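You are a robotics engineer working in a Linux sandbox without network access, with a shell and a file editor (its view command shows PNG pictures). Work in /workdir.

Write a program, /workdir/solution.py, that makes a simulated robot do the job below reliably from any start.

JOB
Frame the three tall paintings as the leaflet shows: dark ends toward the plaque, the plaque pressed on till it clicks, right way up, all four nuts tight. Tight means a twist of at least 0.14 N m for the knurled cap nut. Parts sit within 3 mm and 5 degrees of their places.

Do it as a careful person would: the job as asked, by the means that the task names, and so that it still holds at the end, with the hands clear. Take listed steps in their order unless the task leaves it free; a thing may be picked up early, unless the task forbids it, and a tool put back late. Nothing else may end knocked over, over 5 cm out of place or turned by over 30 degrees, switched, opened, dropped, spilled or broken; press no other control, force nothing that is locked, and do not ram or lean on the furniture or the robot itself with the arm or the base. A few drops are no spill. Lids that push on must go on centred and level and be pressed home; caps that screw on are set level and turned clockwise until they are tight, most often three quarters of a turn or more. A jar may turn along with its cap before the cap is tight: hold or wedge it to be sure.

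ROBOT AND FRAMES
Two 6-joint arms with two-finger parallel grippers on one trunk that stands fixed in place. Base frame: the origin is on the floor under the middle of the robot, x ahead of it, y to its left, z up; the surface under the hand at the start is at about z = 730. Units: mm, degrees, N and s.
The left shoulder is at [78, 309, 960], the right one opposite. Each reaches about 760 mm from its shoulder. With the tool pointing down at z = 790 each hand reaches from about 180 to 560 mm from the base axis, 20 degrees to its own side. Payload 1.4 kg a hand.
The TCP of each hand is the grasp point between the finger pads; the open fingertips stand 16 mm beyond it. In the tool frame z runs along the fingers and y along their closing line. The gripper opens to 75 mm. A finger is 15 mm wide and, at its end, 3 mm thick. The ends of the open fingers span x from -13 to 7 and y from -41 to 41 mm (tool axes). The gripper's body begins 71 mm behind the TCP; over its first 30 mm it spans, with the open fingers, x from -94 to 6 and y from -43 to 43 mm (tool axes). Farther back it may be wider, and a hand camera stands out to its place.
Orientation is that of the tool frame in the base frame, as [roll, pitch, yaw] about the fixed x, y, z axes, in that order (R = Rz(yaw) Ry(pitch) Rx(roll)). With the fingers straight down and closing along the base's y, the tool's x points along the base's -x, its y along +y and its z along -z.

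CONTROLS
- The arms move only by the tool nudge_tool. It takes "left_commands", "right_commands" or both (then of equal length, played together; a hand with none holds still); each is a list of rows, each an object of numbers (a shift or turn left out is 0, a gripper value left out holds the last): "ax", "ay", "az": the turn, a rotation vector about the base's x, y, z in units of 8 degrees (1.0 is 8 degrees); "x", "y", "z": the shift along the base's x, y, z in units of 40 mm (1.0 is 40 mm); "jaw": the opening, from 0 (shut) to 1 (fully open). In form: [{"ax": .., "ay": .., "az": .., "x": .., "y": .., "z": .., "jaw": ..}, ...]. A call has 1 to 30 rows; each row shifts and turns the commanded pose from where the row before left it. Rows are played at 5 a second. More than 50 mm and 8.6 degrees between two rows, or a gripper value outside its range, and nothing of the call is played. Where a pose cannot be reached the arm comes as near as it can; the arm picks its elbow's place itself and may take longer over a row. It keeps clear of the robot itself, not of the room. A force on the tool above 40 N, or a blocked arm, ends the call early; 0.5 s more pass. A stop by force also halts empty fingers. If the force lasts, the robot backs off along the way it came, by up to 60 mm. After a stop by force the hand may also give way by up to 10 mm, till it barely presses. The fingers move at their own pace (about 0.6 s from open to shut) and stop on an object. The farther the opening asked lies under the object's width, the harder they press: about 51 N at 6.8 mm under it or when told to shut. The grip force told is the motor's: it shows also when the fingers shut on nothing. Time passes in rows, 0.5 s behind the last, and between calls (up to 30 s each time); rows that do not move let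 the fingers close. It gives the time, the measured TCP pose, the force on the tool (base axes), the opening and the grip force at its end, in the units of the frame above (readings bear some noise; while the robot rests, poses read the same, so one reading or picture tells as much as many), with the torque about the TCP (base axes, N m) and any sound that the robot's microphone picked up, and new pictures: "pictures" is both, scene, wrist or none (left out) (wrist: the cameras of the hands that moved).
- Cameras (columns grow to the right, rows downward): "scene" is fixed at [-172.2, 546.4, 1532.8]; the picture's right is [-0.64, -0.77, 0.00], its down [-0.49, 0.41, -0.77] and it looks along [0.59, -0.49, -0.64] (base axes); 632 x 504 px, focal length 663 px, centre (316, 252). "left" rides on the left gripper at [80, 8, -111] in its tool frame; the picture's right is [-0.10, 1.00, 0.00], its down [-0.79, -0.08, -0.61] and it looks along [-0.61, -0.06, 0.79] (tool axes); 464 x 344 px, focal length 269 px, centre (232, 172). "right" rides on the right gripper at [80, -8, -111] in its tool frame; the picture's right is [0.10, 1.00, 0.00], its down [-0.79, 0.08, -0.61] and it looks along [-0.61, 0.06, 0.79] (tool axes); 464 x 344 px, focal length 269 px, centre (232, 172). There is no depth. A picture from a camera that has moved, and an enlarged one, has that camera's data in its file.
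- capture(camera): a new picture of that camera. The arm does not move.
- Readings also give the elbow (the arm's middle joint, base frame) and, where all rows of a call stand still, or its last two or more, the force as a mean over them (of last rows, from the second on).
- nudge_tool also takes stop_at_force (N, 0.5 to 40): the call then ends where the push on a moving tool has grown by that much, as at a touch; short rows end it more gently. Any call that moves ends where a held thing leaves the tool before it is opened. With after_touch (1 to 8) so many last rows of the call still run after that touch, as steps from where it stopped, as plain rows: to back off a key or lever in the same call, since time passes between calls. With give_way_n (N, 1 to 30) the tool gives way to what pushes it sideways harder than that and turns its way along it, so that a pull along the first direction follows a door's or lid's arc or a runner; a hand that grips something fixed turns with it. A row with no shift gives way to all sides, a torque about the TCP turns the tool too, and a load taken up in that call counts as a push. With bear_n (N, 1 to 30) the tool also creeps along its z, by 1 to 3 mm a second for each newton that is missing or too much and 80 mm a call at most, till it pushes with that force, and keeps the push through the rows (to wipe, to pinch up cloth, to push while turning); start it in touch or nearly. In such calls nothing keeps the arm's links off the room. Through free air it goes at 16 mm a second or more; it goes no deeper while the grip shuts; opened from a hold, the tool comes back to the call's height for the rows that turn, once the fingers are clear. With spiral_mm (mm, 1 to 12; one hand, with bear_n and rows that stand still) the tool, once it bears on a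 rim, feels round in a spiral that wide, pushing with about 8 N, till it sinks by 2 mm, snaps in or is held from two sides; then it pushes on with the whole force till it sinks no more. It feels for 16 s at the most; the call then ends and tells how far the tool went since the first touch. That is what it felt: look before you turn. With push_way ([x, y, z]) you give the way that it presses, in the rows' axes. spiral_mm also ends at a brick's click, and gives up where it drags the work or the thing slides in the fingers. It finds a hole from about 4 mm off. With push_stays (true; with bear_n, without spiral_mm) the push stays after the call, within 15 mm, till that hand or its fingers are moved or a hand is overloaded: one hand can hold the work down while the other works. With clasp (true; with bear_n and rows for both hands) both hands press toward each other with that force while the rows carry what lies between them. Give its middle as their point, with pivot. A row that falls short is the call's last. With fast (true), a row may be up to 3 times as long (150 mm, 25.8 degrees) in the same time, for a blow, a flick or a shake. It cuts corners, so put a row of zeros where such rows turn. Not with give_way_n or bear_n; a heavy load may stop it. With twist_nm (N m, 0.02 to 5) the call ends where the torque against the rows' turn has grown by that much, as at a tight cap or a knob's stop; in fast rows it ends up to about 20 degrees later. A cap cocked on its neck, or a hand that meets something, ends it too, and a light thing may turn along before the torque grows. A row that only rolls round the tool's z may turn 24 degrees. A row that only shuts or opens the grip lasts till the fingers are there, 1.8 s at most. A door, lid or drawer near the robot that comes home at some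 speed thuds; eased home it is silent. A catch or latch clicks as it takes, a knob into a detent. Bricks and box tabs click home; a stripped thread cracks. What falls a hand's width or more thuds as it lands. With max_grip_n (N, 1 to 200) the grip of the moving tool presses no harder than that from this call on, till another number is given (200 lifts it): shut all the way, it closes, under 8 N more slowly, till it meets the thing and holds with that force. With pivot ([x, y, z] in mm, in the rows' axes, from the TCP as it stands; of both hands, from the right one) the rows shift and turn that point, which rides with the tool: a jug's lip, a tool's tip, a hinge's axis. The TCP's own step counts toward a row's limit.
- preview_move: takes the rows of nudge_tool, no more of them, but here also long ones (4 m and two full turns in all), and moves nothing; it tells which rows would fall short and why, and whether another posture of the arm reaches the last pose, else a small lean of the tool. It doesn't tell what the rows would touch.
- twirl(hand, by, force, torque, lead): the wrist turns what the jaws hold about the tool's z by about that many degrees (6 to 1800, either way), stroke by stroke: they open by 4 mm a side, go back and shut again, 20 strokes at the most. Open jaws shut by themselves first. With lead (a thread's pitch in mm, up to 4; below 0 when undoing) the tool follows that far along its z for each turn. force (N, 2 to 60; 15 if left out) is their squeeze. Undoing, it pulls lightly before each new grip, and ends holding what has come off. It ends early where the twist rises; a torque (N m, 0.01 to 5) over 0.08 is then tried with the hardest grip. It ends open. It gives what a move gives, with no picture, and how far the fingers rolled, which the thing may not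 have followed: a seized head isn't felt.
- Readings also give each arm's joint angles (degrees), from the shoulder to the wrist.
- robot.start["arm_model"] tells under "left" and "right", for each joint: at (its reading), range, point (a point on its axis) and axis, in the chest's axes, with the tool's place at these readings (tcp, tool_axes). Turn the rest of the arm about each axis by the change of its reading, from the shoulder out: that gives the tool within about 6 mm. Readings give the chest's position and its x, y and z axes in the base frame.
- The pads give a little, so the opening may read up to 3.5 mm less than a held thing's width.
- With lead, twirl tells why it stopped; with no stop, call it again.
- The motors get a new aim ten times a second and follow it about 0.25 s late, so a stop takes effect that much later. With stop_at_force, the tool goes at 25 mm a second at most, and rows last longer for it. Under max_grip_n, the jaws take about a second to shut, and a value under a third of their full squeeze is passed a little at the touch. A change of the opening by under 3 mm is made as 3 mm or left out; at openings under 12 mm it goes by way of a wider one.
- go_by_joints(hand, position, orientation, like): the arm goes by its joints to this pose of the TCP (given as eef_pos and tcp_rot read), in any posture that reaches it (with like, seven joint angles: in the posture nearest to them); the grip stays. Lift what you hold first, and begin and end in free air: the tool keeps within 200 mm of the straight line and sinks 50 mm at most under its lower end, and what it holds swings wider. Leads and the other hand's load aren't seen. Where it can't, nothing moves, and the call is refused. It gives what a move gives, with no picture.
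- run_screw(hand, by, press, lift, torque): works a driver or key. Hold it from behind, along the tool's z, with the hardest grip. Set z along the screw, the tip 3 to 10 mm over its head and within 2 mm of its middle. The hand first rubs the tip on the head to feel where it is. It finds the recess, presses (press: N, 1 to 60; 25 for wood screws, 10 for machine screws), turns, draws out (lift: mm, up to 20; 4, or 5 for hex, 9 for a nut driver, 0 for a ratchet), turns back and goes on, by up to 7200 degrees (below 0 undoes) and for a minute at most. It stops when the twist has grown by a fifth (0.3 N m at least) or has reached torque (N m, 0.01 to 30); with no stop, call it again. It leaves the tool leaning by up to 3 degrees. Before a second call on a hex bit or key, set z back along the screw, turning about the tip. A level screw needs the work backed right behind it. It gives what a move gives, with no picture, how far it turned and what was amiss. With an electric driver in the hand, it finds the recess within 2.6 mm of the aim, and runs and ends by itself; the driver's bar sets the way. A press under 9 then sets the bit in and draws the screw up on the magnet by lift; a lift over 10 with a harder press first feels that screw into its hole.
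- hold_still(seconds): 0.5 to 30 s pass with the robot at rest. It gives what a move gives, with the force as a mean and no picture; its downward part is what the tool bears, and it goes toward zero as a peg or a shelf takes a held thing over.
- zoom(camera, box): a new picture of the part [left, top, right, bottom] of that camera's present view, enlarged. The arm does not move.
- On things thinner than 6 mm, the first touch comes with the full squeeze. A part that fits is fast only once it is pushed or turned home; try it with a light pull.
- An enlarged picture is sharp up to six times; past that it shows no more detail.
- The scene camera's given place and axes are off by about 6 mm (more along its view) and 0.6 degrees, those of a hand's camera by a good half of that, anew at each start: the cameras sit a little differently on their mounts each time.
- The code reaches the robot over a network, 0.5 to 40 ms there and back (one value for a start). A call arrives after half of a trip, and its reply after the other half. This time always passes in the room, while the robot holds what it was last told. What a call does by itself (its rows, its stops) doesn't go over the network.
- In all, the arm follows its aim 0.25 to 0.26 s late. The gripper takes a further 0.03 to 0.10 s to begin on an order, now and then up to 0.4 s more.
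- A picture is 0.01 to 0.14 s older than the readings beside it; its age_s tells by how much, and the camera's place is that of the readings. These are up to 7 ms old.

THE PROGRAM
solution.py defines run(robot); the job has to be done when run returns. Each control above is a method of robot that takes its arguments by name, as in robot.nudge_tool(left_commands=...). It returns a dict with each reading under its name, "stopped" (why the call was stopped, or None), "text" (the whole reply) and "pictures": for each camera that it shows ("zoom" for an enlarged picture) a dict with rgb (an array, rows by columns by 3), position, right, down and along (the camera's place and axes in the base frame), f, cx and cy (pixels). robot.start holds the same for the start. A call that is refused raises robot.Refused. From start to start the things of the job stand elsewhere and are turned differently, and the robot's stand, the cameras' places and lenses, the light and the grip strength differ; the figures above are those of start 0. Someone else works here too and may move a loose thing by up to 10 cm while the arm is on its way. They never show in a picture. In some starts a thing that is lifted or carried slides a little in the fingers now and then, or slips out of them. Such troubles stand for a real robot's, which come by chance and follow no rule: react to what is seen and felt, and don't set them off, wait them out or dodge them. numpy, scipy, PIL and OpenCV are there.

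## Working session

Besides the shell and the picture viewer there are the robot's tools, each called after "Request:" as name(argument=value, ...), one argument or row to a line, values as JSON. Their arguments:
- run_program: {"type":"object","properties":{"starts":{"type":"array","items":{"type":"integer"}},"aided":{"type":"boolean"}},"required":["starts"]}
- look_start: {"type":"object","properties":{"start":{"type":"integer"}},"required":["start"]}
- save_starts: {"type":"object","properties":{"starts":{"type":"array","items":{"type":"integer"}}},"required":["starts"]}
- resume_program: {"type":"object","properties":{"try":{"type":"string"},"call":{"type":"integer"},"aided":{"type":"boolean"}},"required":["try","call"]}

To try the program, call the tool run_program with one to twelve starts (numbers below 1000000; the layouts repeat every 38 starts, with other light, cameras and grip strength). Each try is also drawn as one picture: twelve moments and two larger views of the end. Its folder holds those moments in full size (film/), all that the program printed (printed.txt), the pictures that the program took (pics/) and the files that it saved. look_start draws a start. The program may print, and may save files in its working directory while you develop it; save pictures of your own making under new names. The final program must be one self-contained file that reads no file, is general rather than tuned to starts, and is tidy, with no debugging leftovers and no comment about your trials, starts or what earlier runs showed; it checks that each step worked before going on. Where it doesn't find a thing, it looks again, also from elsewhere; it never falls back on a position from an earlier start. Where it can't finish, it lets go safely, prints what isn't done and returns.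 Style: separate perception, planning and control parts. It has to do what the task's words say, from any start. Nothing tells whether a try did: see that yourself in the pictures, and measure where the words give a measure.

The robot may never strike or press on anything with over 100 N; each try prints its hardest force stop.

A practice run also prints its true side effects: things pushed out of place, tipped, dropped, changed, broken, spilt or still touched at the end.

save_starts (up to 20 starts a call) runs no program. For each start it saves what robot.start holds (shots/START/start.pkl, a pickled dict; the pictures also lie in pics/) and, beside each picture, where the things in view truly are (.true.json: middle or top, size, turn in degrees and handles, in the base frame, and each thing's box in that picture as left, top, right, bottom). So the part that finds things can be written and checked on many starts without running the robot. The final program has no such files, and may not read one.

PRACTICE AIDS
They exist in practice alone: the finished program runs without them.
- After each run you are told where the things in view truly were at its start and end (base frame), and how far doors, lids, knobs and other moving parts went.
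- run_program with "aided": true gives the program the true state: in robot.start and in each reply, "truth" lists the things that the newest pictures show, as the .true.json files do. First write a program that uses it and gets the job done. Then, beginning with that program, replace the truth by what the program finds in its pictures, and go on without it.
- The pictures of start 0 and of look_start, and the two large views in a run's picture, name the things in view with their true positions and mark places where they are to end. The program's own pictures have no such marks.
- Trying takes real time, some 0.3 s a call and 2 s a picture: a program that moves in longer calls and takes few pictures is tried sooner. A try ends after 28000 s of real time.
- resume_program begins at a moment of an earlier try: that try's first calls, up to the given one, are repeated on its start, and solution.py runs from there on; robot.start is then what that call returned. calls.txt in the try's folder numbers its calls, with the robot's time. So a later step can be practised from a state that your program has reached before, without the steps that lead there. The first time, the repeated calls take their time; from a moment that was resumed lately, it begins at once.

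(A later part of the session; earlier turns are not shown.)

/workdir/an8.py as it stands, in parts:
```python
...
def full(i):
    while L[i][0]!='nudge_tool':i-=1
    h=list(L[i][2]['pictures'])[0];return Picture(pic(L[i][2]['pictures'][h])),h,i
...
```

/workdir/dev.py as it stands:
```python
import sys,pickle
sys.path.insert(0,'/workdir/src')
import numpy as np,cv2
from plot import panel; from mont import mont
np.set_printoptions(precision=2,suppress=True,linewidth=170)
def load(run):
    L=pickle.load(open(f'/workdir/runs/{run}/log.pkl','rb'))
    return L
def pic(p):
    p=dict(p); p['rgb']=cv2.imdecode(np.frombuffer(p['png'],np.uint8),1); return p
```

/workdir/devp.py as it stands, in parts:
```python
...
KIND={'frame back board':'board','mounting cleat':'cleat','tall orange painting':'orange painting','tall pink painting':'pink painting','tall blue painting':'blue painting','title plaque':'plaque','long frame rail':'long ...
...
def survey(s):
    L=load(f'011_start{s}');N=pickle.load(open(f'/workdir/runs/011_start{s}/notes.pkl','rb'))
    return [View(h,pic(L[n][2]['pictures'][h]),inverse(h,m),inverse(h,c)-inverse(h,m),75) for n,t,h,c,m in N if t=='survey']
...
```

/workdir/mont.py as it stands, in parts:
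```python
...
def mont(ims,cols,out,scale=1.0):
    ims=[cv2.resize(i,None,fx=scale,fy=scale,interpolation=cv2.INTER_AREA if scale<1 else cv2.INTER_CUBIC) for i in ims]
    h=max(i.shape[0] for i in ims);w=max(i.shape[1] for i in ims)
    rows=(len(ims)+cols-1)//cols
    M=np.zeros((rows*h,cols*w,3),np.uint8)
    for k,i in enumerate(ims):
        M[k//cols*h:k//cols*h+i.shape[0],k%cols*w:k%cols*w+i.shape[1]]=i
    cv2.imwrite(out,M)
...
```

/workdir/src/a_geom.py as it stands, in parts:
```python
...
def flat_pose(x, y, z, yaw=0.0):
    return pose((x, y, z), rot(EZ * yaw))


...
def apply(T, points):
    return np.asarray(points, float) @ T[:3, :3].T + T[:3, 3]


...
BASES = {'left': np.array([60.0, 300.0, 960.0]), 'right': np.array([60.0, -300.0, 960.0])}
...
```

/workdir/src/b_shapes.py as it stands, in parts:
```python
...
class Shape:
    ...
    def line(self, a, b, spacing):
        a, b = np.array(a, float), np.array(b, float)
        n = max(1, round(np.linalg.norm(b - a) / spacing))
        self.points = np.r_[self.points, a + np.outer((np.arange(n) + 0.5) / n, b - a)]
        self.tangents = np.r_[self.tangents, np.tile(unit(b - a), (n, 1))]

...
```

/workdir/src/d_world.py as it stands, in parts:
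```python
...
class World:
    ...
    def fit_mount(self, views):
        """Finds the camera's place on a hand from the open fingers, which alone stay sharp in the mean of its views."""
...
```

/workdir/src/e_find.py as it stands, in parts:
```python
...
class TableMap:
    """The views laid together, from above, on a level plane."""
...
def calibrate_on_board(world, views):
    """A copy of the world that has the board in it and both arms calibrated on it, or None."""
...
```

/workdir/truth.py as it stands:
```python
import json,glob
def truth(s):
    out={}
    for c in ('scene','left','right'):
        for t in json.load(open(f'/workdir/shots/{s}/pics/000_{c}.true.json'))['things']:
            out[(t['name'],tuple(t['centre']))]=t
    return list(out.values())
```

```bash
cd /workdir && cat src/e_find.py devp.py an21.py an22.py
```

```text
# ======================================================================
# Perception: finding things by colour and size on a map of the table
# ======================================================================

MAP_STEP = 2.0
MAP_X, MAP_Y = np.meshgrid(np.arange(170, 800, MAP_STEP), np.arange(-680, 680, MAP_STEP), indexing='ij')

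# Hue and its tolerance (degrees), least and most saturation, least texture; all on logarithms of the colours.
COLOURS = {'cleat': (59, 10, 0.25, 0.7, 0), 'orange painting': (60, 20, 0.15, 2, 0.04),
           'pink painting': (-30, 15, 0.15, 3, 0.03), 'blue painting': (-146, 20, 0.12, 2, 0.06),
           'dark end': (-98, 22, 0.08, 1, 0), 'rail': (37, 11, 0.17, 0.65, 0),
           'plaque': (75, 8, 0.55, 2, 0.06), 'nut': (76, 10, 0.5, 3, 0.22), 'mat': (-137, 15, 0.2, 0.6, 0)}
RESTING_SPREAD = {'board': (4, 4, 0.15, 0.05, 0.05, 2), 'nut': (3, 3, 4, 3, 3, 0.1),
                  'long rail': (5, 3, 4, 7, 1.5, 2), 'short rail': (5, 3, 4, 7, 1.5, 2)}


def soft_step(x, width):
    return np.clip(0.5 + x / width, 0, 1)


def family(kind):
    return 'rail' if kind.endswith('rail') else kind


class TableMap:
    """The views laid together, from above, on a level plane."""

    def __init__(self, views, height, casts):
        points = np.dstack([MAP_X, MAP_Y, np.full_like(MAP_X, TABLE_Z + height)])
        total, weights = 0, 1e-9
        for view in views:
            logs = np.log(view.rgb + 8) - np.float32(casts.get(view.hand, 0))
            grey = logs.mean(2)
            texture = np.sqrt(np.maximum(cv2.blur(grey * grey, (7, 7)) - cv2.blur(grey, (7, 7)) ** 2, 0))
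            ray = points - view.T[:3, 3]
            weight = view.shows(points) * (ray[..., 2] ** 2 / (ray ** 2).sum(2)) ** 6
            total = total + view.sample(view.project(points)[0], np.dstack([logs, texture])) * weight[..., None]
            weights = weights + weight
        red, green, blue, self.texture = np.moveaxis(total / weights[..., None], 2, 0)
        self.hue = np.degrees(np.arctan2(green - blue, red - green))
        self.saturation, self.light = np.hypot(green - blue, red - green), (red + green + blue) / 3
        self.seen = weights > 1e-4

    def likeness(self, name):
        if name == 'board':
            return self.seen * soft_step(0.25 - self.saturation, 0.1) * soft_step(4.9 - self.light, 0.3) * (1 - self.likeness('mat'))
        hue, tolerance, least, most, texture = COLOURS[name]
        like = (soft_step(tolerance - np.abs(wrap(self.hue - hue)), tolerance / 2) * self.seen
                * soft_step(np.minimum(self.saturation - least, most - self.saturation), 0.1)
                * soft_step(self.texture - texture + 0.02, 0.04))
        return np.maximum(like, self.likeness('dark end')) if name.endswith('painting') else like


def footprint(shape, T, grow=0.0):
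    """The cells of the map that lie under a shape."""
    corners = apply(T, shape.corners() + grow * np.sign(shape.corners()) * (1, 1, 0))[:, :2]
    cells = ((corners - (MAP_X[0, 0], MAP_Y[0, 0])) / MAP_STEP)[:, ::-1].round().astype(np.int32)
    return cv2.fillConvexPoly(np.zeros(MAP_X.shape, np.uint8), cv2.convexHull(cells), 1) > 0


def best_rectangles(likeness, length, width, count):
    """Places (score, x, y, yaw) of rectangles that are full of the likeness and have none around them."""
    side = int(np.hypot(*likeness.shape)) + 1
    middle = np.array(likeness.shape[::-1]) / 2
    inner = (int(width / MAP_STEP) | 1, int(length / MAP_STEP) | 1)
    outer = (inner[0] + 8, inner[1] + 8)
    best, yaws = np.zeros(likeness.shape, np.float32), np.zeros(likeness.shape)
    for yaw in np.arange(0, 180, np.clip(700 / length, 3, 10) if length != width else 180):
        M = cv2.getRotationMatrix2D(tuple(middle), -yaw, 1)
        M[:, 2] += side / 2 - middle
        turned = cv2.warpAffine(np.float32(likeness), M, (side, side))
        inside, whole = cv2.blur(turned, inner), cv2.blur(turned, outer)
        around = (whole * np.prod(outer) - inside * np.prod(inner)) / (np.prod(outer) - np.prod(inner))
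        score = cv2.warpAffine(inside - around, M, likeness.shape[::-1], flags=cv2.INTER_LINEAR | cv2.WARP_INVERSE_MAP)
        yaws[score > best] = yaw
        best = np.maximum(best, score)
    found = []
    while len(found) < count and best.max() > 0.2:
        cell = np.unravel_index(best.argmax(), best.shape)
        found.append((float(best[cell]), MAP_X[cell], MAP_Y[cell], yaws[cell]))
        best[footprint(Shape((length, width, 1)), flat_pose(*found[-1][1:3], 0, yaws[cell]), 4)] = 0
    return found


def resting_poses(kind, x, y, yaw):
    """The ways in which a thing may lie with its middle about over x, y: its pose and the spread of that."""
    size = SHAPES[kind].size
    spread = np.array(RESTING_SPREAD.get(kind, (3, 3, 4, 2, 2, 3)), float)
    ways = [(rot(EZ * yaw), size[2], spread)]
    if family(kind) == 'rail':
        ways += [(rot(EZ * yaw) @ rot(EX * roll), size[2 if roll == 180 else 1], spread) for roll in (90, -90, 180)]
    if kind == 'nut':
        ways += [(rot(EZ * a) @ rot(EY * tilt), size[0], spread + (0, 0, 0, 9, 9, 0))
                 for tilt in (30, 90) for a in range(0, 360, 45)]
    return [(pose((x, y, TABLE_Z + 5 + height / 2) - R[:, 2] * size[2] / 2, R), spread) for R, height, spread in ways]


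def best_views(views, shape, T, count):
    """The views that show most of a shape, and largest."""
    def worth(view):
        return view.shows(apply(T, shape.points)).mean() / np.linalg.norm(view.T[:3, 3] - T[:3, 3])
    return [view for view in sorted(views, key=worth, reverse=True)[:count] if worth(view) > 0]


def dark_end_first(views, T):
    """A painting's pose, turned so that its dark end lies at its negative x."""
    patch = np.array(list(itertools.product(range(34, 58, 4), range(-20, 21, 5), [16])), float)
    votes = 0
    for view in views:
        ends = [apply(T, patch * (side, 1, 1)) for side in (-1, 1)]
        if min(view.shows(end).mean() for end in ends) > 0.3:
            low, high = (np.log(view.sample(view.project(end[view.shows(end)])[0][None]).max(2) + 8).mean() for end in ends)
            votes += high - low
    return T if votes >= 0 else T @ flat_pose(0, 0, 0, 180)


def identify(views, kinds, place, others):
    """The kind and the fit that agree best with the views at a place on the map."""
    options = [(kind, *way) for kind in kinds for way in resting_poses(kind, *place)]
    chosen = best_views(views, SHAPES[kinds[0]], options[0][1], 4)
    fits = []
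    for kind, T, spread in options:
        cov = both(T[:3, :3]) @ np.diag(spread ** 2) @ both(T[:3, :3]).T
        fit = fit_edges(chosen, SHAPES[kind], T, cov, others)
        fits.append((fit.match - 0.03 * (tilt_of(T) > 1), kind, fit))
    _, kind, fit = max(fits, key=lambda item: item[0])
    return kind, fit._replace(T=dark_end_first(views, fit.T)) if kind.endswith('painting') else fit


def find_parts(world, views, wanted):
    """Looks in the views for parts of the wanted kinds, away from the known things. Returns (kind, pose) pairs."""
    table = TableMap([world.aim(view) for view in views], 24, world.casts)
    bodies, found, wanted = world.bodies(), [], list(wanted)
    for name in ('pink painting', 'orange painting', 'blue painting', 'cleat', 'rail', 'plaque', 'nut'):
        kinds = sorted({kind for kind in wanted if family(kind) == name})
        if not kinds:
            continue
        likeness = table.likeness(name)
        for shape, T in bodies:
            if shape is not SHAPES['board']:
                likeness[footprint(shape, T, 1)] = 0
        length, width = (200, 20) if name == 'rail' else SHAPES[name].size[:2]
        count = sum(kind in kinds for kind in wanted)
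        options = []
        for score, *place in best_rectangles(likeness, length, width, count + 2):
            kind, fit = identify(views, kinds, place, bodies)
            options.append((score + 2 * fit.match, kind, fit))
        for _, kind, fit in sorted(options, key=lambda item: -item[0]):
            cells = footprint(SHAPES[kind], fit.T, -2)
            if kind in wanted and fit.match > 0.45 and likeness[cells].mean() > 0.3:
                wanted.remove(kind)
                found.append((kind, fit.T))
                bodies.append((SHAPES[kind], fit.T))
                likeness[cells] = 0
    return found


def colour_cast(views, board):
    """The colour that a camera gives to the grey board, as logarithms about their mean."""
    points = apply(board.T, list(itertools.product(range(-100, 101, 10), range(-45, 90, 10), [BOARD_TOP])))
    logs = np.log(np.concatenate([view.sample(view.project(points)[0][None])[0][view.shows(points)] for view in views]) + 8)
    return np.median(logs - logs.mean(1)[:, None], axis=0) if len(logs) else np.zeros(3)


def calibrate_on_board(world, views):
    """A copy of the world that has the board in it and both arms calibrated on it, or None."""
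    table = TableMap([world.aim(view) for view in views], BOARD_TOP, {})
    trials = []
    for _, x, y, yaw in best_rectangles(table.likeness('board'), *SHAPES['board'].size[:2], 2):
        for turn in (0, 180, 90, 270):
            trial = copy.deepcopy(world)
            board = trial.add('board', flat_pose(x, y, TABLE_Z, yaw + turn), (12, 12, 0.15, 0.05, 0.05, 5))
            score = []
            for view in best_views([trial.aim(view) for view in views], board.shape, board.T, 12):
                trial.enter(view)
                fit = trial.observe(view, board, least=0.5)
                score.append((fit.match * fit.count, fit.count + 1))
            trials.append((np.divide(*np.sum(score, axis=0)) if score else 0, trial))
        if max(match for match, _ in trials) > 0.6:
            break
    match, world = max(trials, key=lambda item: item[0], default=(0, None))
    if match < 0.55:
        return None
    world.casts = {hand: colour_cast([world.aim(view) for view in views if view.hand == hand], world.things[0])
                   for hand in BASES}
    return world
import os
os.environ['OPENBLAS_NUM_THREADS']='1';os.environ['OMP_NUM_THREADS']='1'
from dev import *
from truth import truth
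import time
for f in ('a_geom','b_shapes','c_track','d_world','e_find'):
    if os.path.exists(f'/workdir/src/{f}.py'): exec(compile(open(f'/workdir/src/{f}.py').read(),f'/workdir/src/{f}.py','exec'))
KIND={'frame back board':'board','mounting cleat':'cleat','tall orange painting':'orange painting','tall pink painting':'pink painting','tall blue painting':'blue painting','title plaque':'plaque','long frame rail':'long rail','short frame rail':'short rail','knurled cap nut':'nut'}
SET=[0,1,2,9,14,17,19,27,29,32,34,35]
def survey(s):
    L=load(f'011_start{s}');N=pickle.load(open(f'/workdir/runs/011_start{s}/notes.pkl','rb'))
    return [View(h,pic(L[n][2]['pictures'][h]),inverse(h,m),inverse(h,c)-inverse(h,m),75) for n,t,h,c,m in N if t=='survey']
def true_things(s):
    out=[]
    for t in truth(s%38):
        if t['name'] in KIND:
            k=KIND[t['name']];c=np.array(t['centre']);h=22 if k=='board' else SHAPES[k].size[2]/2
            out.append((k,flat_pose(c[0],c[1],c[2]-h,t['yaw']+(90 if k=='cleat' or 'painting' in k else 0)),t.get('tilt',0)))
    return out
def show(view,bodies,scale=1.5,mask=True):
    im=cv2.resize((255*(view.rgb[...,::-1]/255)**.75).astype(np.uint8),None,fx=scale,fy=scale,interpolation=cv2.INTER_CUBIC)
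    for i,(S,T) in enumerate(bodies):
        uv,n,J=visible_edges(view,S,T,bodies[:i]+bodies[i+1:])
        if not len(uv):continue
        o,st=edge_candidates(view,uv,n,3);m=(st*np.exp(-.5*o**2)).max(1)
        for u,k in zip(uv,m): cv2.circle(im,tuple(((u+0.5)*scale*16-8).astype(int)),14,(0,255,0) if k>0.3 else (0,0,255),-1,cv2.LINE_AA,4)
    if mask: cv2.drawContours(im,[(c*scale).astype(int) for c in cv2.findContours(1-view.clear,0,1)[0]],-1,(255,255,0),1)
    return im
from devp import *
import sys
for s in [int(a) for a in sys.argv[1:]] or SET:
    V=survey(s);W=World();TT=true_things(s);t0=time.time()
    for h in BASES:W.fit_mount([v for v in V if v.hand==h])
    W=calibrate_on_board(W,V);t1=time.time()
    if W is None:print(s,'NO BOARD');continue
    F=find_parts(W,V,[k for k,T,t in TT if k!='board']);t2=time.time()
    for k,T in F:
        t=W.add(k,T,np.ones(6));W.put(t,None,T,[1.5,1.5,1.5,2,1,1] if k!='nut' else [1.5,1.5,1.5,2,2,.1])
    for v in V:
        W.enter(v)
        for t in W.things:W.observe(v,t)
    print(s,len(F),'time',round(t1-t0,1),round(t2-t1,1),round(time.time()-t2,1),end=' ');E=[]
    for k,T,tilt in TT:
        c=lambda T:apply(T,[0,0,SHAPES[k].size[2]/2])
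        m=[t for t in W.things if t.kind==k and np.linalg.norm(c(t.T)-c(T))<25]
        if not m:print('MISSING',k,c(T),end='; ');continue
        e=c(m[0].T)-c(T);dy=wrap(yaw_of(m[0].T)-yaw_of(T),360 if k=='board' or 'paint' in k else 180)*(k!='nut');dt=tilt_of(m[0].T)-tilt;E.append(e)
        if abs(dy)>2 or abs(dt)>(4 if k!='nut' else 10) or np.abs(e-E[0]*[1,1,0]).max()>4:print('BAD',k,c(T),e,round(dy),round(tilt_of(m[0].T)),tilt,end='; ')
    print('mean',np.mean(E,0),'std',np.std(E,0))
    pickle.dump(W,open(f'/tmp/F{s}.pkl','wb'))
from devp import *
import sys
ims=[]
for s in (14,19,0,29):
    V=survey(s);W=World();TT=true_things(s)
    for h in BASES:W.fit_mount([v for v in V if v.hand==h])
    W=calibrate_on_board(W,V)
    table=TableMap([W.aim(v) for v in V],24,W.casts)
    for name in ('rail','nut'):
        L=table.likeness(name);l,w=(200,20) if name=='rail' else (19,19);im=cv2.cvtColor((L*255).astype(np.uint8),8)
        for sc,*pl in best_rectangles(L,l,w,6):
            out=[]
            if name=='rail':
              for kind in ('long rail','short rail'):
                for T,sp in resting_poses(kind,*pl):
                    ch=best_views(V,SHAPES['long rail'],resting_poses(kind,*pl)[0][0],4)
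                    out.append(fit_edges(ch,SHAPES[kind],T,both(T[:3,:3])@np.diag(sp**2)@both(T[:3,:3]).T,[]).match)
            else:k,f=identify(V,['nut'],pl,[]);out=[f.match,tilt_of(f.T)]
            print(s,name,round(sc,2),np.array(pl),np.array(out))
            cv2.drawContours(im,cv2.findContours(footprint(Shape((l,w,1)),flat_pose(pl[0],pl[1],0,pl[2])).astype(np.uint8),0,1)[0],-1,(0,0,255),1)
        ims.append(im[::-1,::-1].copy())
    print([(k[0],T[:2,3].round().tolist(),t) for k,T,t in TT if k=='nut' or 'rail' in k])
mont(ims,2,'v/a.png',1.1)
```

View /workdir/start0/pics/000_scene.png

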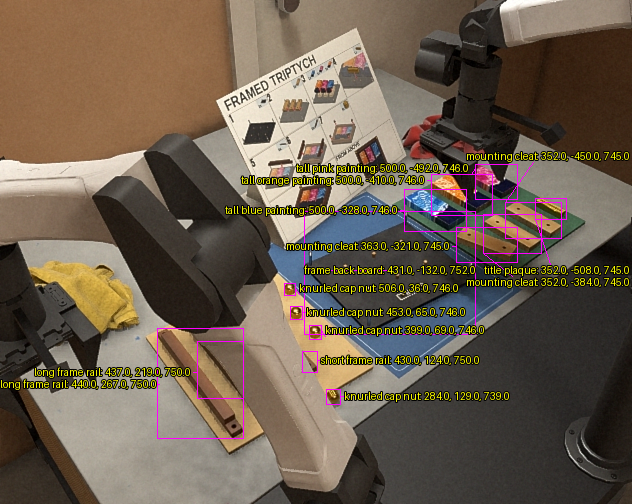

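```bash
cd /workdir && cat src/exp6.py src/dev_rec.py dev.py truth.py fake.py mont.py; cat shots/0/pics/*scene*.true.json | head -c 2500; ls shots/0 shots/0/pics runs
```

```text
def run(robot):
    robot=Rec(robot)
    def meas(r,h): return pose(r[h+'_eef_pos'],Rotation.from_euler('xyz',r[h+'_tcp_rot'],degrees=True).as_matrix())
    s=robot.start
    cmd={h:meas(s,h) for h in ('left','right')};notes=[]
    def row(d): return dict(zip(('x','y','z','ax','ay','az'),(d/[40,40,40,8,8,8]).tolist()))
    def go(h,T,extra=2,pic=False,tag=''):
        q0,q1=inverse(h,cmd[h]),inverse(h,T);d=step_between(cmd[h],T)
        n=int(max(1,np.ceil(np.linalg.norm(d[:3])/38),np.ceil(np.linalg.norm(d[3:])/7.5)));R=[]
        for k in range(1,n+1):
            X=forward(h,q0+(q1-q0)*k/n);R.append(row(step_between(cmd[h],X)));cmd[h]=X
        r=robot.nudge_tool(**{h+'_commands':R+[{'x':0}]*extra},pictures='wrist' if pic else 'none')
        notes.append((robot.n,tag,h,T,meas(r,h)))
        m=[l for l in r['text'].split('\n') if not l.startswith(('left_','right_','chest','time')) and 'allow a turn' not in l]
        if r['stopped'] or any('short' in l for l in m):print(h,tag,r['stopped'],m)
        return r
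    KEY=np.array([(102,20,-134),(102,-20,-134),(102,20,-100),(102,-20,-100)]+[(x,y,z) for x in (-94,6) for y in (-75,75) for z in (-71,-150)])
    def vantage(h,x,y,yaw,lean,d):
        g=1 if h=='right' else -1
        cam=np.array([80,-7.5*g,-110.5]);ray=unit([-np.sin(np.radians(28)),0.05*g,np.cos(np.radians(28))])
        for l in range(lean,40,3):
            R=rot(EZ*yaw*g)@rot(EY*-l)@TOOL_DOWN
            T=pose(np.array([x,y*g,745])-R@(cam+d*ray),R)
            if joint_margin(h,T)>4 and apply(T,KEY)[:,0].min()>165:return T
    go('left',pose([290,480,930],TOOL_DOWN))
    for h in ('right','left'):
        for v in [(330,-430,-20,-15,290),(520,-430,-10,0,290),(520,-220,5,0,290),(330,-220,10,-15,290),(350,-20,30,-10,290),(500,0,30,0,290),
                  (440,0,85,-20,290),(450,-130,85,-20,290),(460,-260,85,-20,290),(460,-380,80,-20,290),(440,-490,70,-20,290)]:
            T=vantage(h,*v)
            if T is None:print('none',v);continue
            go(h,T,pic=True,tag='survey')
        go(h,pose([290,480*(1 if h=='left' else -1),930],TOOL_DOWN))
    robot.save();pickle.dump(notes,open('notes.pkl','wb'))
import json, time, pickle
np.set_printoptions(precision=2,suppress=True,linewidth=170)
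class Rec:
    """Development only: logs every call."""
    def __init__(self, robot):
        self.robot=robot; self.start=robot.start; self.Refused=robot.Refused; self.log=[('start',{},self.slim(robot.start))]; self.n=0
    def slim(self,r):
        out={k:v for k,v in r.items() if k!='pictures'}
        out['pictures']={c:{**{k:v for k,v in p.items() if k!='rgb'},'png':cv2.imencode('.jpg',p['rgb'],[1,97,cv2.IMWRITE_JPEG_SAMPLING_FACTOR,cv2.IMWRITE_JPEG_SAMPLING_FACTOR_444])[1].tobytes()} for c,p in (r.get('pictures') or {}).items()}
        return out
    def __getattr__(self,name):
        f=getattr(self.robot,name)
        def call(**kw):
            r=f(**kw); self.n+=1; self.log.append((name,kw,self.slim(r))); return r
        return call
    def save(self):
        pickle.dump(self.log,open('log.pkl','wb'))
import sys,pickle
sys.path.insert(0,'/workdir/src')
import numpy as np,cv2
from plot import panel; from mont import mont
np.set_printoptions(precision=2,suppress=True,linewidth=170)
def load(run):
    L=pickle.load(open(f'/workdir/runs/{run}/log.pkl','rb'))
    return L
def pic(p):
    p=dict(p); p['rgb']=cv2.imdecode(np.frombuffer(p['png'],np.uint8),1); return p
import json,glob
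def truth(s):
    out={}
    for c in ('scene','left','right'):
        for t in json.load(open(f'/workdir/shots/{s}/pics/000_{c}.true.json'))['things']:
            out[(t['name'],tuple(t['centre']))]=t
    return list(out.values())
import pickle,numpy as np
exec(open('solution.py').read())
class F:
    Refused=Exception
    start=pickle.load(open('/workdir/shots/0/start.pkl','rb'))
    def nudge_tool(s,**k):
        R=k.get('left_commands') or k.get('right_commands');print(len(R),round(max(np.linalg.norm([r.get(a,0) for a in 'xyz']) for r in R),2),round(max(np.linalg.norm([r.get(a,0) for a in ('ax','ay','az')]) for r in R),2),end=' | ');return {**s.start,'pictures':{},'stopped':None,'text':''}
import os;os.chdir('/tmp');run(F())
import sys,cv2,numpy as np
def mont(ims,cols,out,scale=1.0):
    ims=[cv2.resize(i,None,fx=scale,fy=scale,interpolation=cv2.INTER_AREA if scale<1 else cv2.INTER_CUBIC) for i in ims]
    h=max(i.shape[0] for i in ims);w=max(i.shape[1] for i in ims)
    rows=(len(ims)+cols-1)//cols
    M=np.zeros((rows*h,cols*w,3),np.uint8)
    for k,i in enumerate(ims):
        M[k//cols*h:k//cols*h+i.shape[0],k%cols*w:k%cols*w+i.shape[1]]=i
    cv2.imwrite(out,M)
if __name__=='__main__':
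    out=sys.argv[1];cols=int(sys.argv[2]);sc=float(sys.argv[3])
    mont([cv2.imread(f) for f in sys.argv[4:]],cols,out,sc)
{"time_s": 0.0, "things": [{"name": "frame back board", "centre": [431.0, -132.0, 752.0], "size": [238.0, 198.0, 44.0], "yaw": -97.0, "tilt": 0, "foot_top_z": [730.0, 774.0], "box": [304, 211, 475, 334]}, {"name": "mounting cleat", "centre": [363.0, -321.0, 745.0], "size": [36.0, 106.0, 14.0], "yaw": -74.0, "tilt": 0, "foot_top_z": [738.0, 752.0], "box": [456, 227, 517, 262]}, {"name": "tall orange painting", "centre": [500.0, -410.0, 746.0], "size": [50.0, 120.0, 16.0], "yaw": -90.0, "tilt": 0, "foot_top_z": [738.0, 754.0], "box": [431, 174, 492, 215]}, {"name": "mounting cleat", "centre": [352.0, -384.0, 745.0], "size": [36.0, 106.0, 14.0], "yaw": -90.0, "tilt": 0, "foot_top_z": [738.0, 752.0], "box": [483, 214, 541, 253]}, {"name": "tall pink painting", "centre": [500.0, -492.0, 746.0], "size": [50.0, 120.0, 16.0], "yaw": -90.0, "tilt": 0, "foot_top_z": [738.0, 754.0], "box": [475, 164, 517, 199]}, {"name": "mounting cleat", "centre": [352.0, -450.0, 745.0], "size": [36.0, 106.0, 14.0], "yaw": -90.0, "tilt": 0, "foot_top_z": [738.0, 752.0], "box": [505, 202, 561, 238]}, {"name": "tall blue painting", "centre": [500.0, -328.0, 746.0], "size": [50.0, 120.0, 16.0], "yaw": -90.0, "tilt": 0, "foot_top_z": [738.0, 754.0], "box": [404, 189, 466, 231]}, {"name": "long frame rail", "centre": [440.0, 267.0, 750.0], "size": [238.0, 18.0, 24.0], "yaw": -4.0, "tilt": 0, "foot_top_z": [738.0, 762.0], "box": [157, 328, 243, 438]}, {"name": "short frame rail", "centre": [433.0, 171.0, 750.0], "size": [198.0, 18.0, 24.0], "yaw": -4.0, "tilt": 0, "foot_top_z": [738.0, 762.0]}, {"name": "long frame rail", "centre": [437.0, 219.0, 750.0], "size": [238.0, 18.0, 24.0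], "yaw": -4.0, "tilt": 0, "foot_top_z": [738.0, 762.0], "box": [197, 341, 243, 398]}, {"name": "short frame rail", "centre": [430.0, 124.0, 750.0], "size": [198.0, 18.0, 24.0], "yaw": -4.0, "tilt": 0, "foot_top_z": [738.0, 762.0], "box": [302, 351, 317, 372]}, {"name": "title plaque", "centre": [352.0, -508.0, 745.0], "size": [60.0, 16.0, 14.0], "yaw": 0.0, "tilt": 0, "foot_top_z": [738.0, 752.0], "box": [535, 198, 566, 219]}, {"name": "knurled cap nut", "centre": [284.0, 129.0, 739.0], "size": [19.0, 19.0, 16.0], "yaw": 74.0, "tilt": 90, "foot_top_z": [726.0, 751.0], "box": [326, 389, 340, 404]}, {"name": "knurled cap nut", "centre": [399.0, 69.0, 746.0], "size": [19.0, 19.0, 16.0], "yaw": -94.0, "tilt": 0, "foot_top_z": [738.0, 754.0], "box": [309, 325, 321, 339]}, {"name": "knurled cap nut", "centre": [453.0,runs:
002_start1
004_start29
005_start18
005_start32
005_start34
006_start12
007_start1
007_start12
007_start20
007_start8
008_start10
009_start12
010_start12
011_start0
011_start1
011_start14
011_start17
011_start19
011_start2
011_start27
011_start29
011_start32
011_start34
011_start35
011_start9

shots/0:
pics
start.pkl

shots/0/pics:
000_left.json
000_left.png
000_left.true.json
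000_right.json
000_right.png
000_right.true.json
000_scene.json
000_scene.png
000_scene.true.json
```

```bash
cd /workdir && cat > lay.py <<'E'
from devp import *
ims=[]
for s in range(38):
    im=np.full((150,330,3),255,np.uint8)
    P=lambda p:np.c_[165-p[:,1]/4,150-(p[:,0]-150)/4]
    for h in BASES:cv2.circle(im,tuple(P(BASES[h][None])[0].astype(int)),int(490/4),(200,200,200),1)
    for t in sorted(truth(s),key=lambda t:-t['size'][0]*t['size'][1]):
        c=np.array(t['centre']);sz=np.array(t['size']);T=flat_pose(*c,t['yaw'])
        q=apply(T,np.array([(-1,-1,0),(1,-1,0),(1,1,0),(-1,1,0)])*sz/2)
        k=KIND.get(t['name'],'')
        col={'board':(90,90,90),'cleat':(80,160,220),'orange painting':(0,120,255),'pink painting':(200,0,255),'blue painting':(255,80,0),'plaque':(0,0,0),'nut':(0,0,255),'long rail':(30,60,120),'short rail':(30,100,120)}.get(k)
        if col: cv2.fillPoly(im,[(P(q)*16).astype(np.int32)],col,cv2.LINE_AA,4)
        else: cv2.polylines(im,[(P(q)*16).astype(np.int32)],True,(0,160,0),1,cv2.LINE_AA,4)
        if k=='board' or 'painting' in k:cv2.circle(im,tuple(P(apply(T,[[0,-66 if k=='board' else -45,0]]))[0].astype(int)),3,(255,255,255),-1)
    cv2.putText(im,str(s),(2,14),0,.5,(0,0,0));cv2.rectangle(im,(0,0),(329,149),(0,0,0));ims.append(im)
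mont(ims,5,'v/a.png')
print({t['name'] for s in range(38) for t in truth(s)})
E
python3 lay.py
```

```text
{'mounting cleat', 'short frame rail', 'tall pink painting', 'tall orange painting', 'title plaque', 'frame back board', 'knurled cap nut', 'frame rail board', 'tall blue painting', 'long frame rail'}
```

View /workdir/v/a.png

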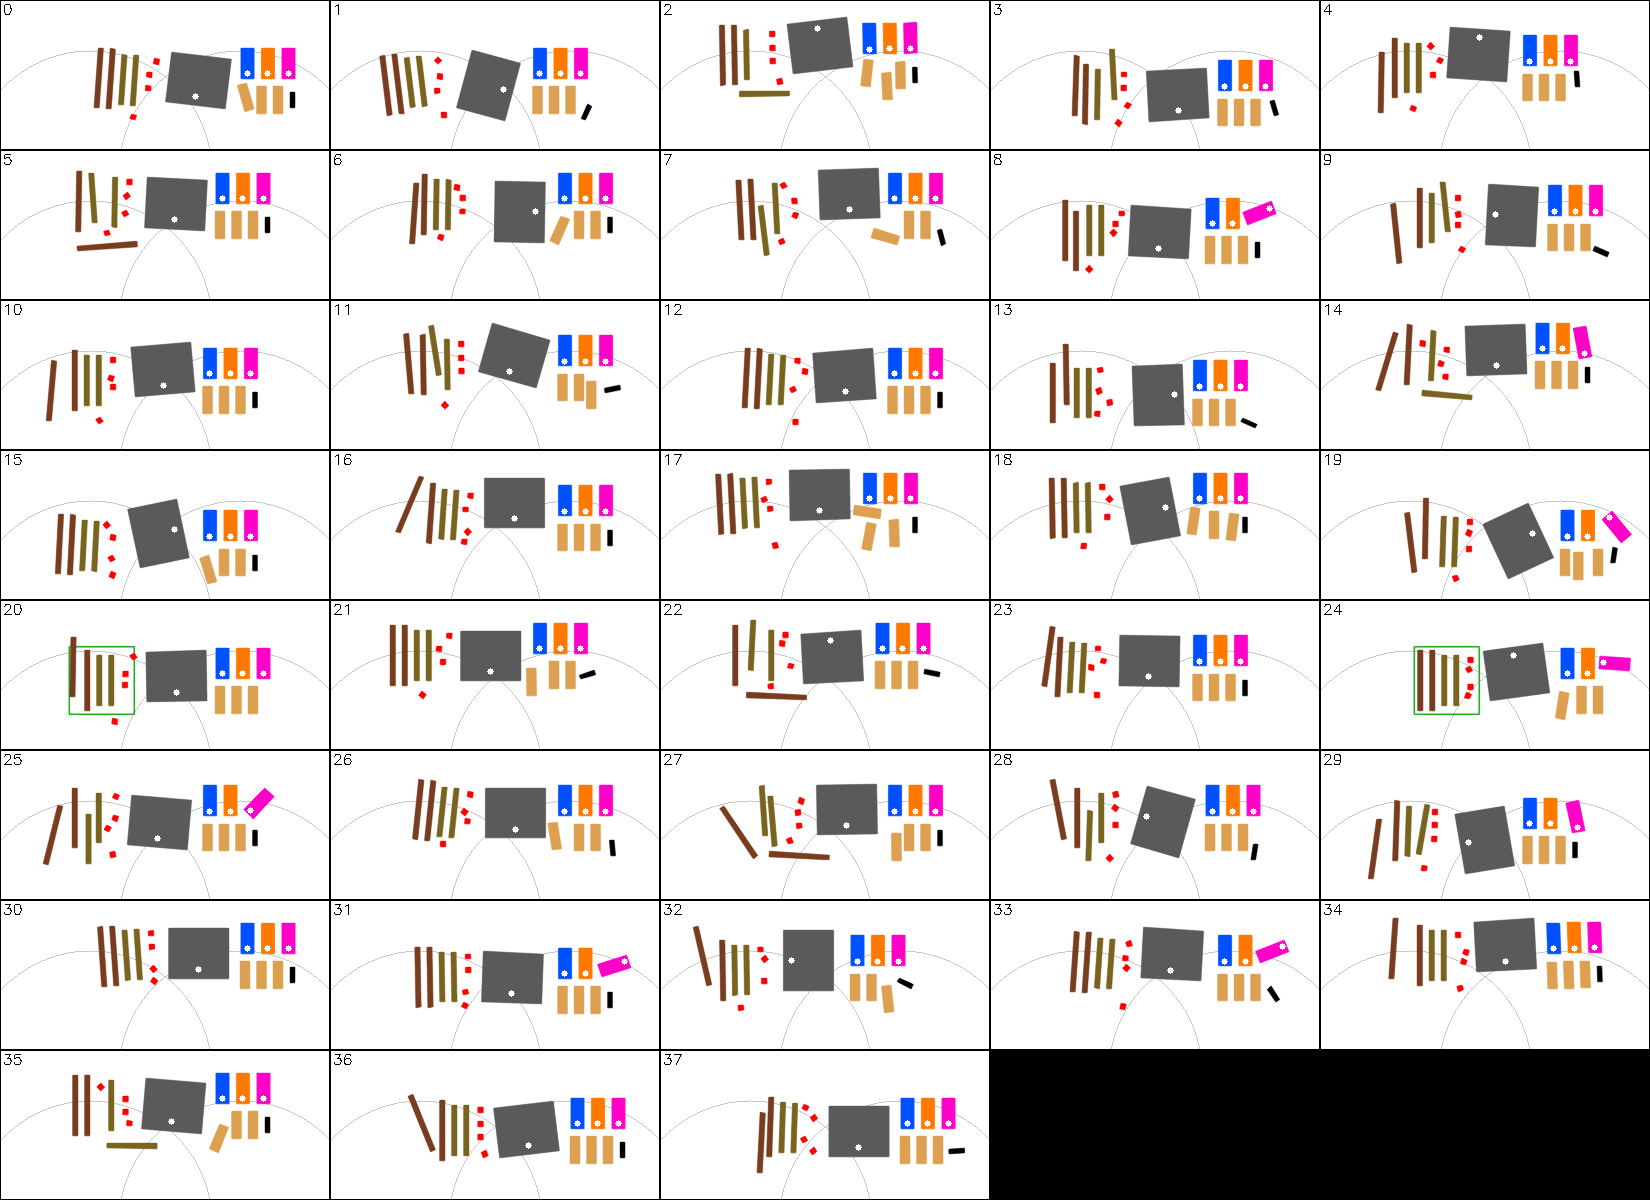

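```bash
cd /workdir && cat > an23.py <<'E'
from devp import *
import sys
ims=[]
for s in (0,2,17,19,27,29):
    V=survey(s);W=World()
    for h in BASES:W.fit_mount([v for v in V if v.hand==h])
    W=calibrate_on_board(W,V);pickle.dump(W,open(f'/tmp/C{s}.pkl','wb'))
    t=TableMap([W.aim(v) for v in V],3,W.casts)
    a,b=t.saturation*np.cos(np.radians(t.hue)),t.saturation*np.sin(np.radians(t.hue))
    g=t.light-(a-b)/3;im=np.clip(np.exp(np.dstack([g-b,g,g+a]))-8,0,255)*t.seen[...,None]
    im=(255*(im/255)**.75).astype(np.uint8)[::-1,::-1].copy()
    for x in range(200,800,100):cv2.line(im,(0,int((798-x)/2)),(12,int((798-x)/2)),(0,0,255));cv2.putText(im,str(x),(14,int((798-x)/2)+4),0,.35,(0,0,255))
    cv2.putText(im,str(s),(640,20),0,.6,(0,0,255));ims.append(im)
mont(ims,2,'v/a.png',1.1)
E
python3 an23.py
```

```text
(no output)
```

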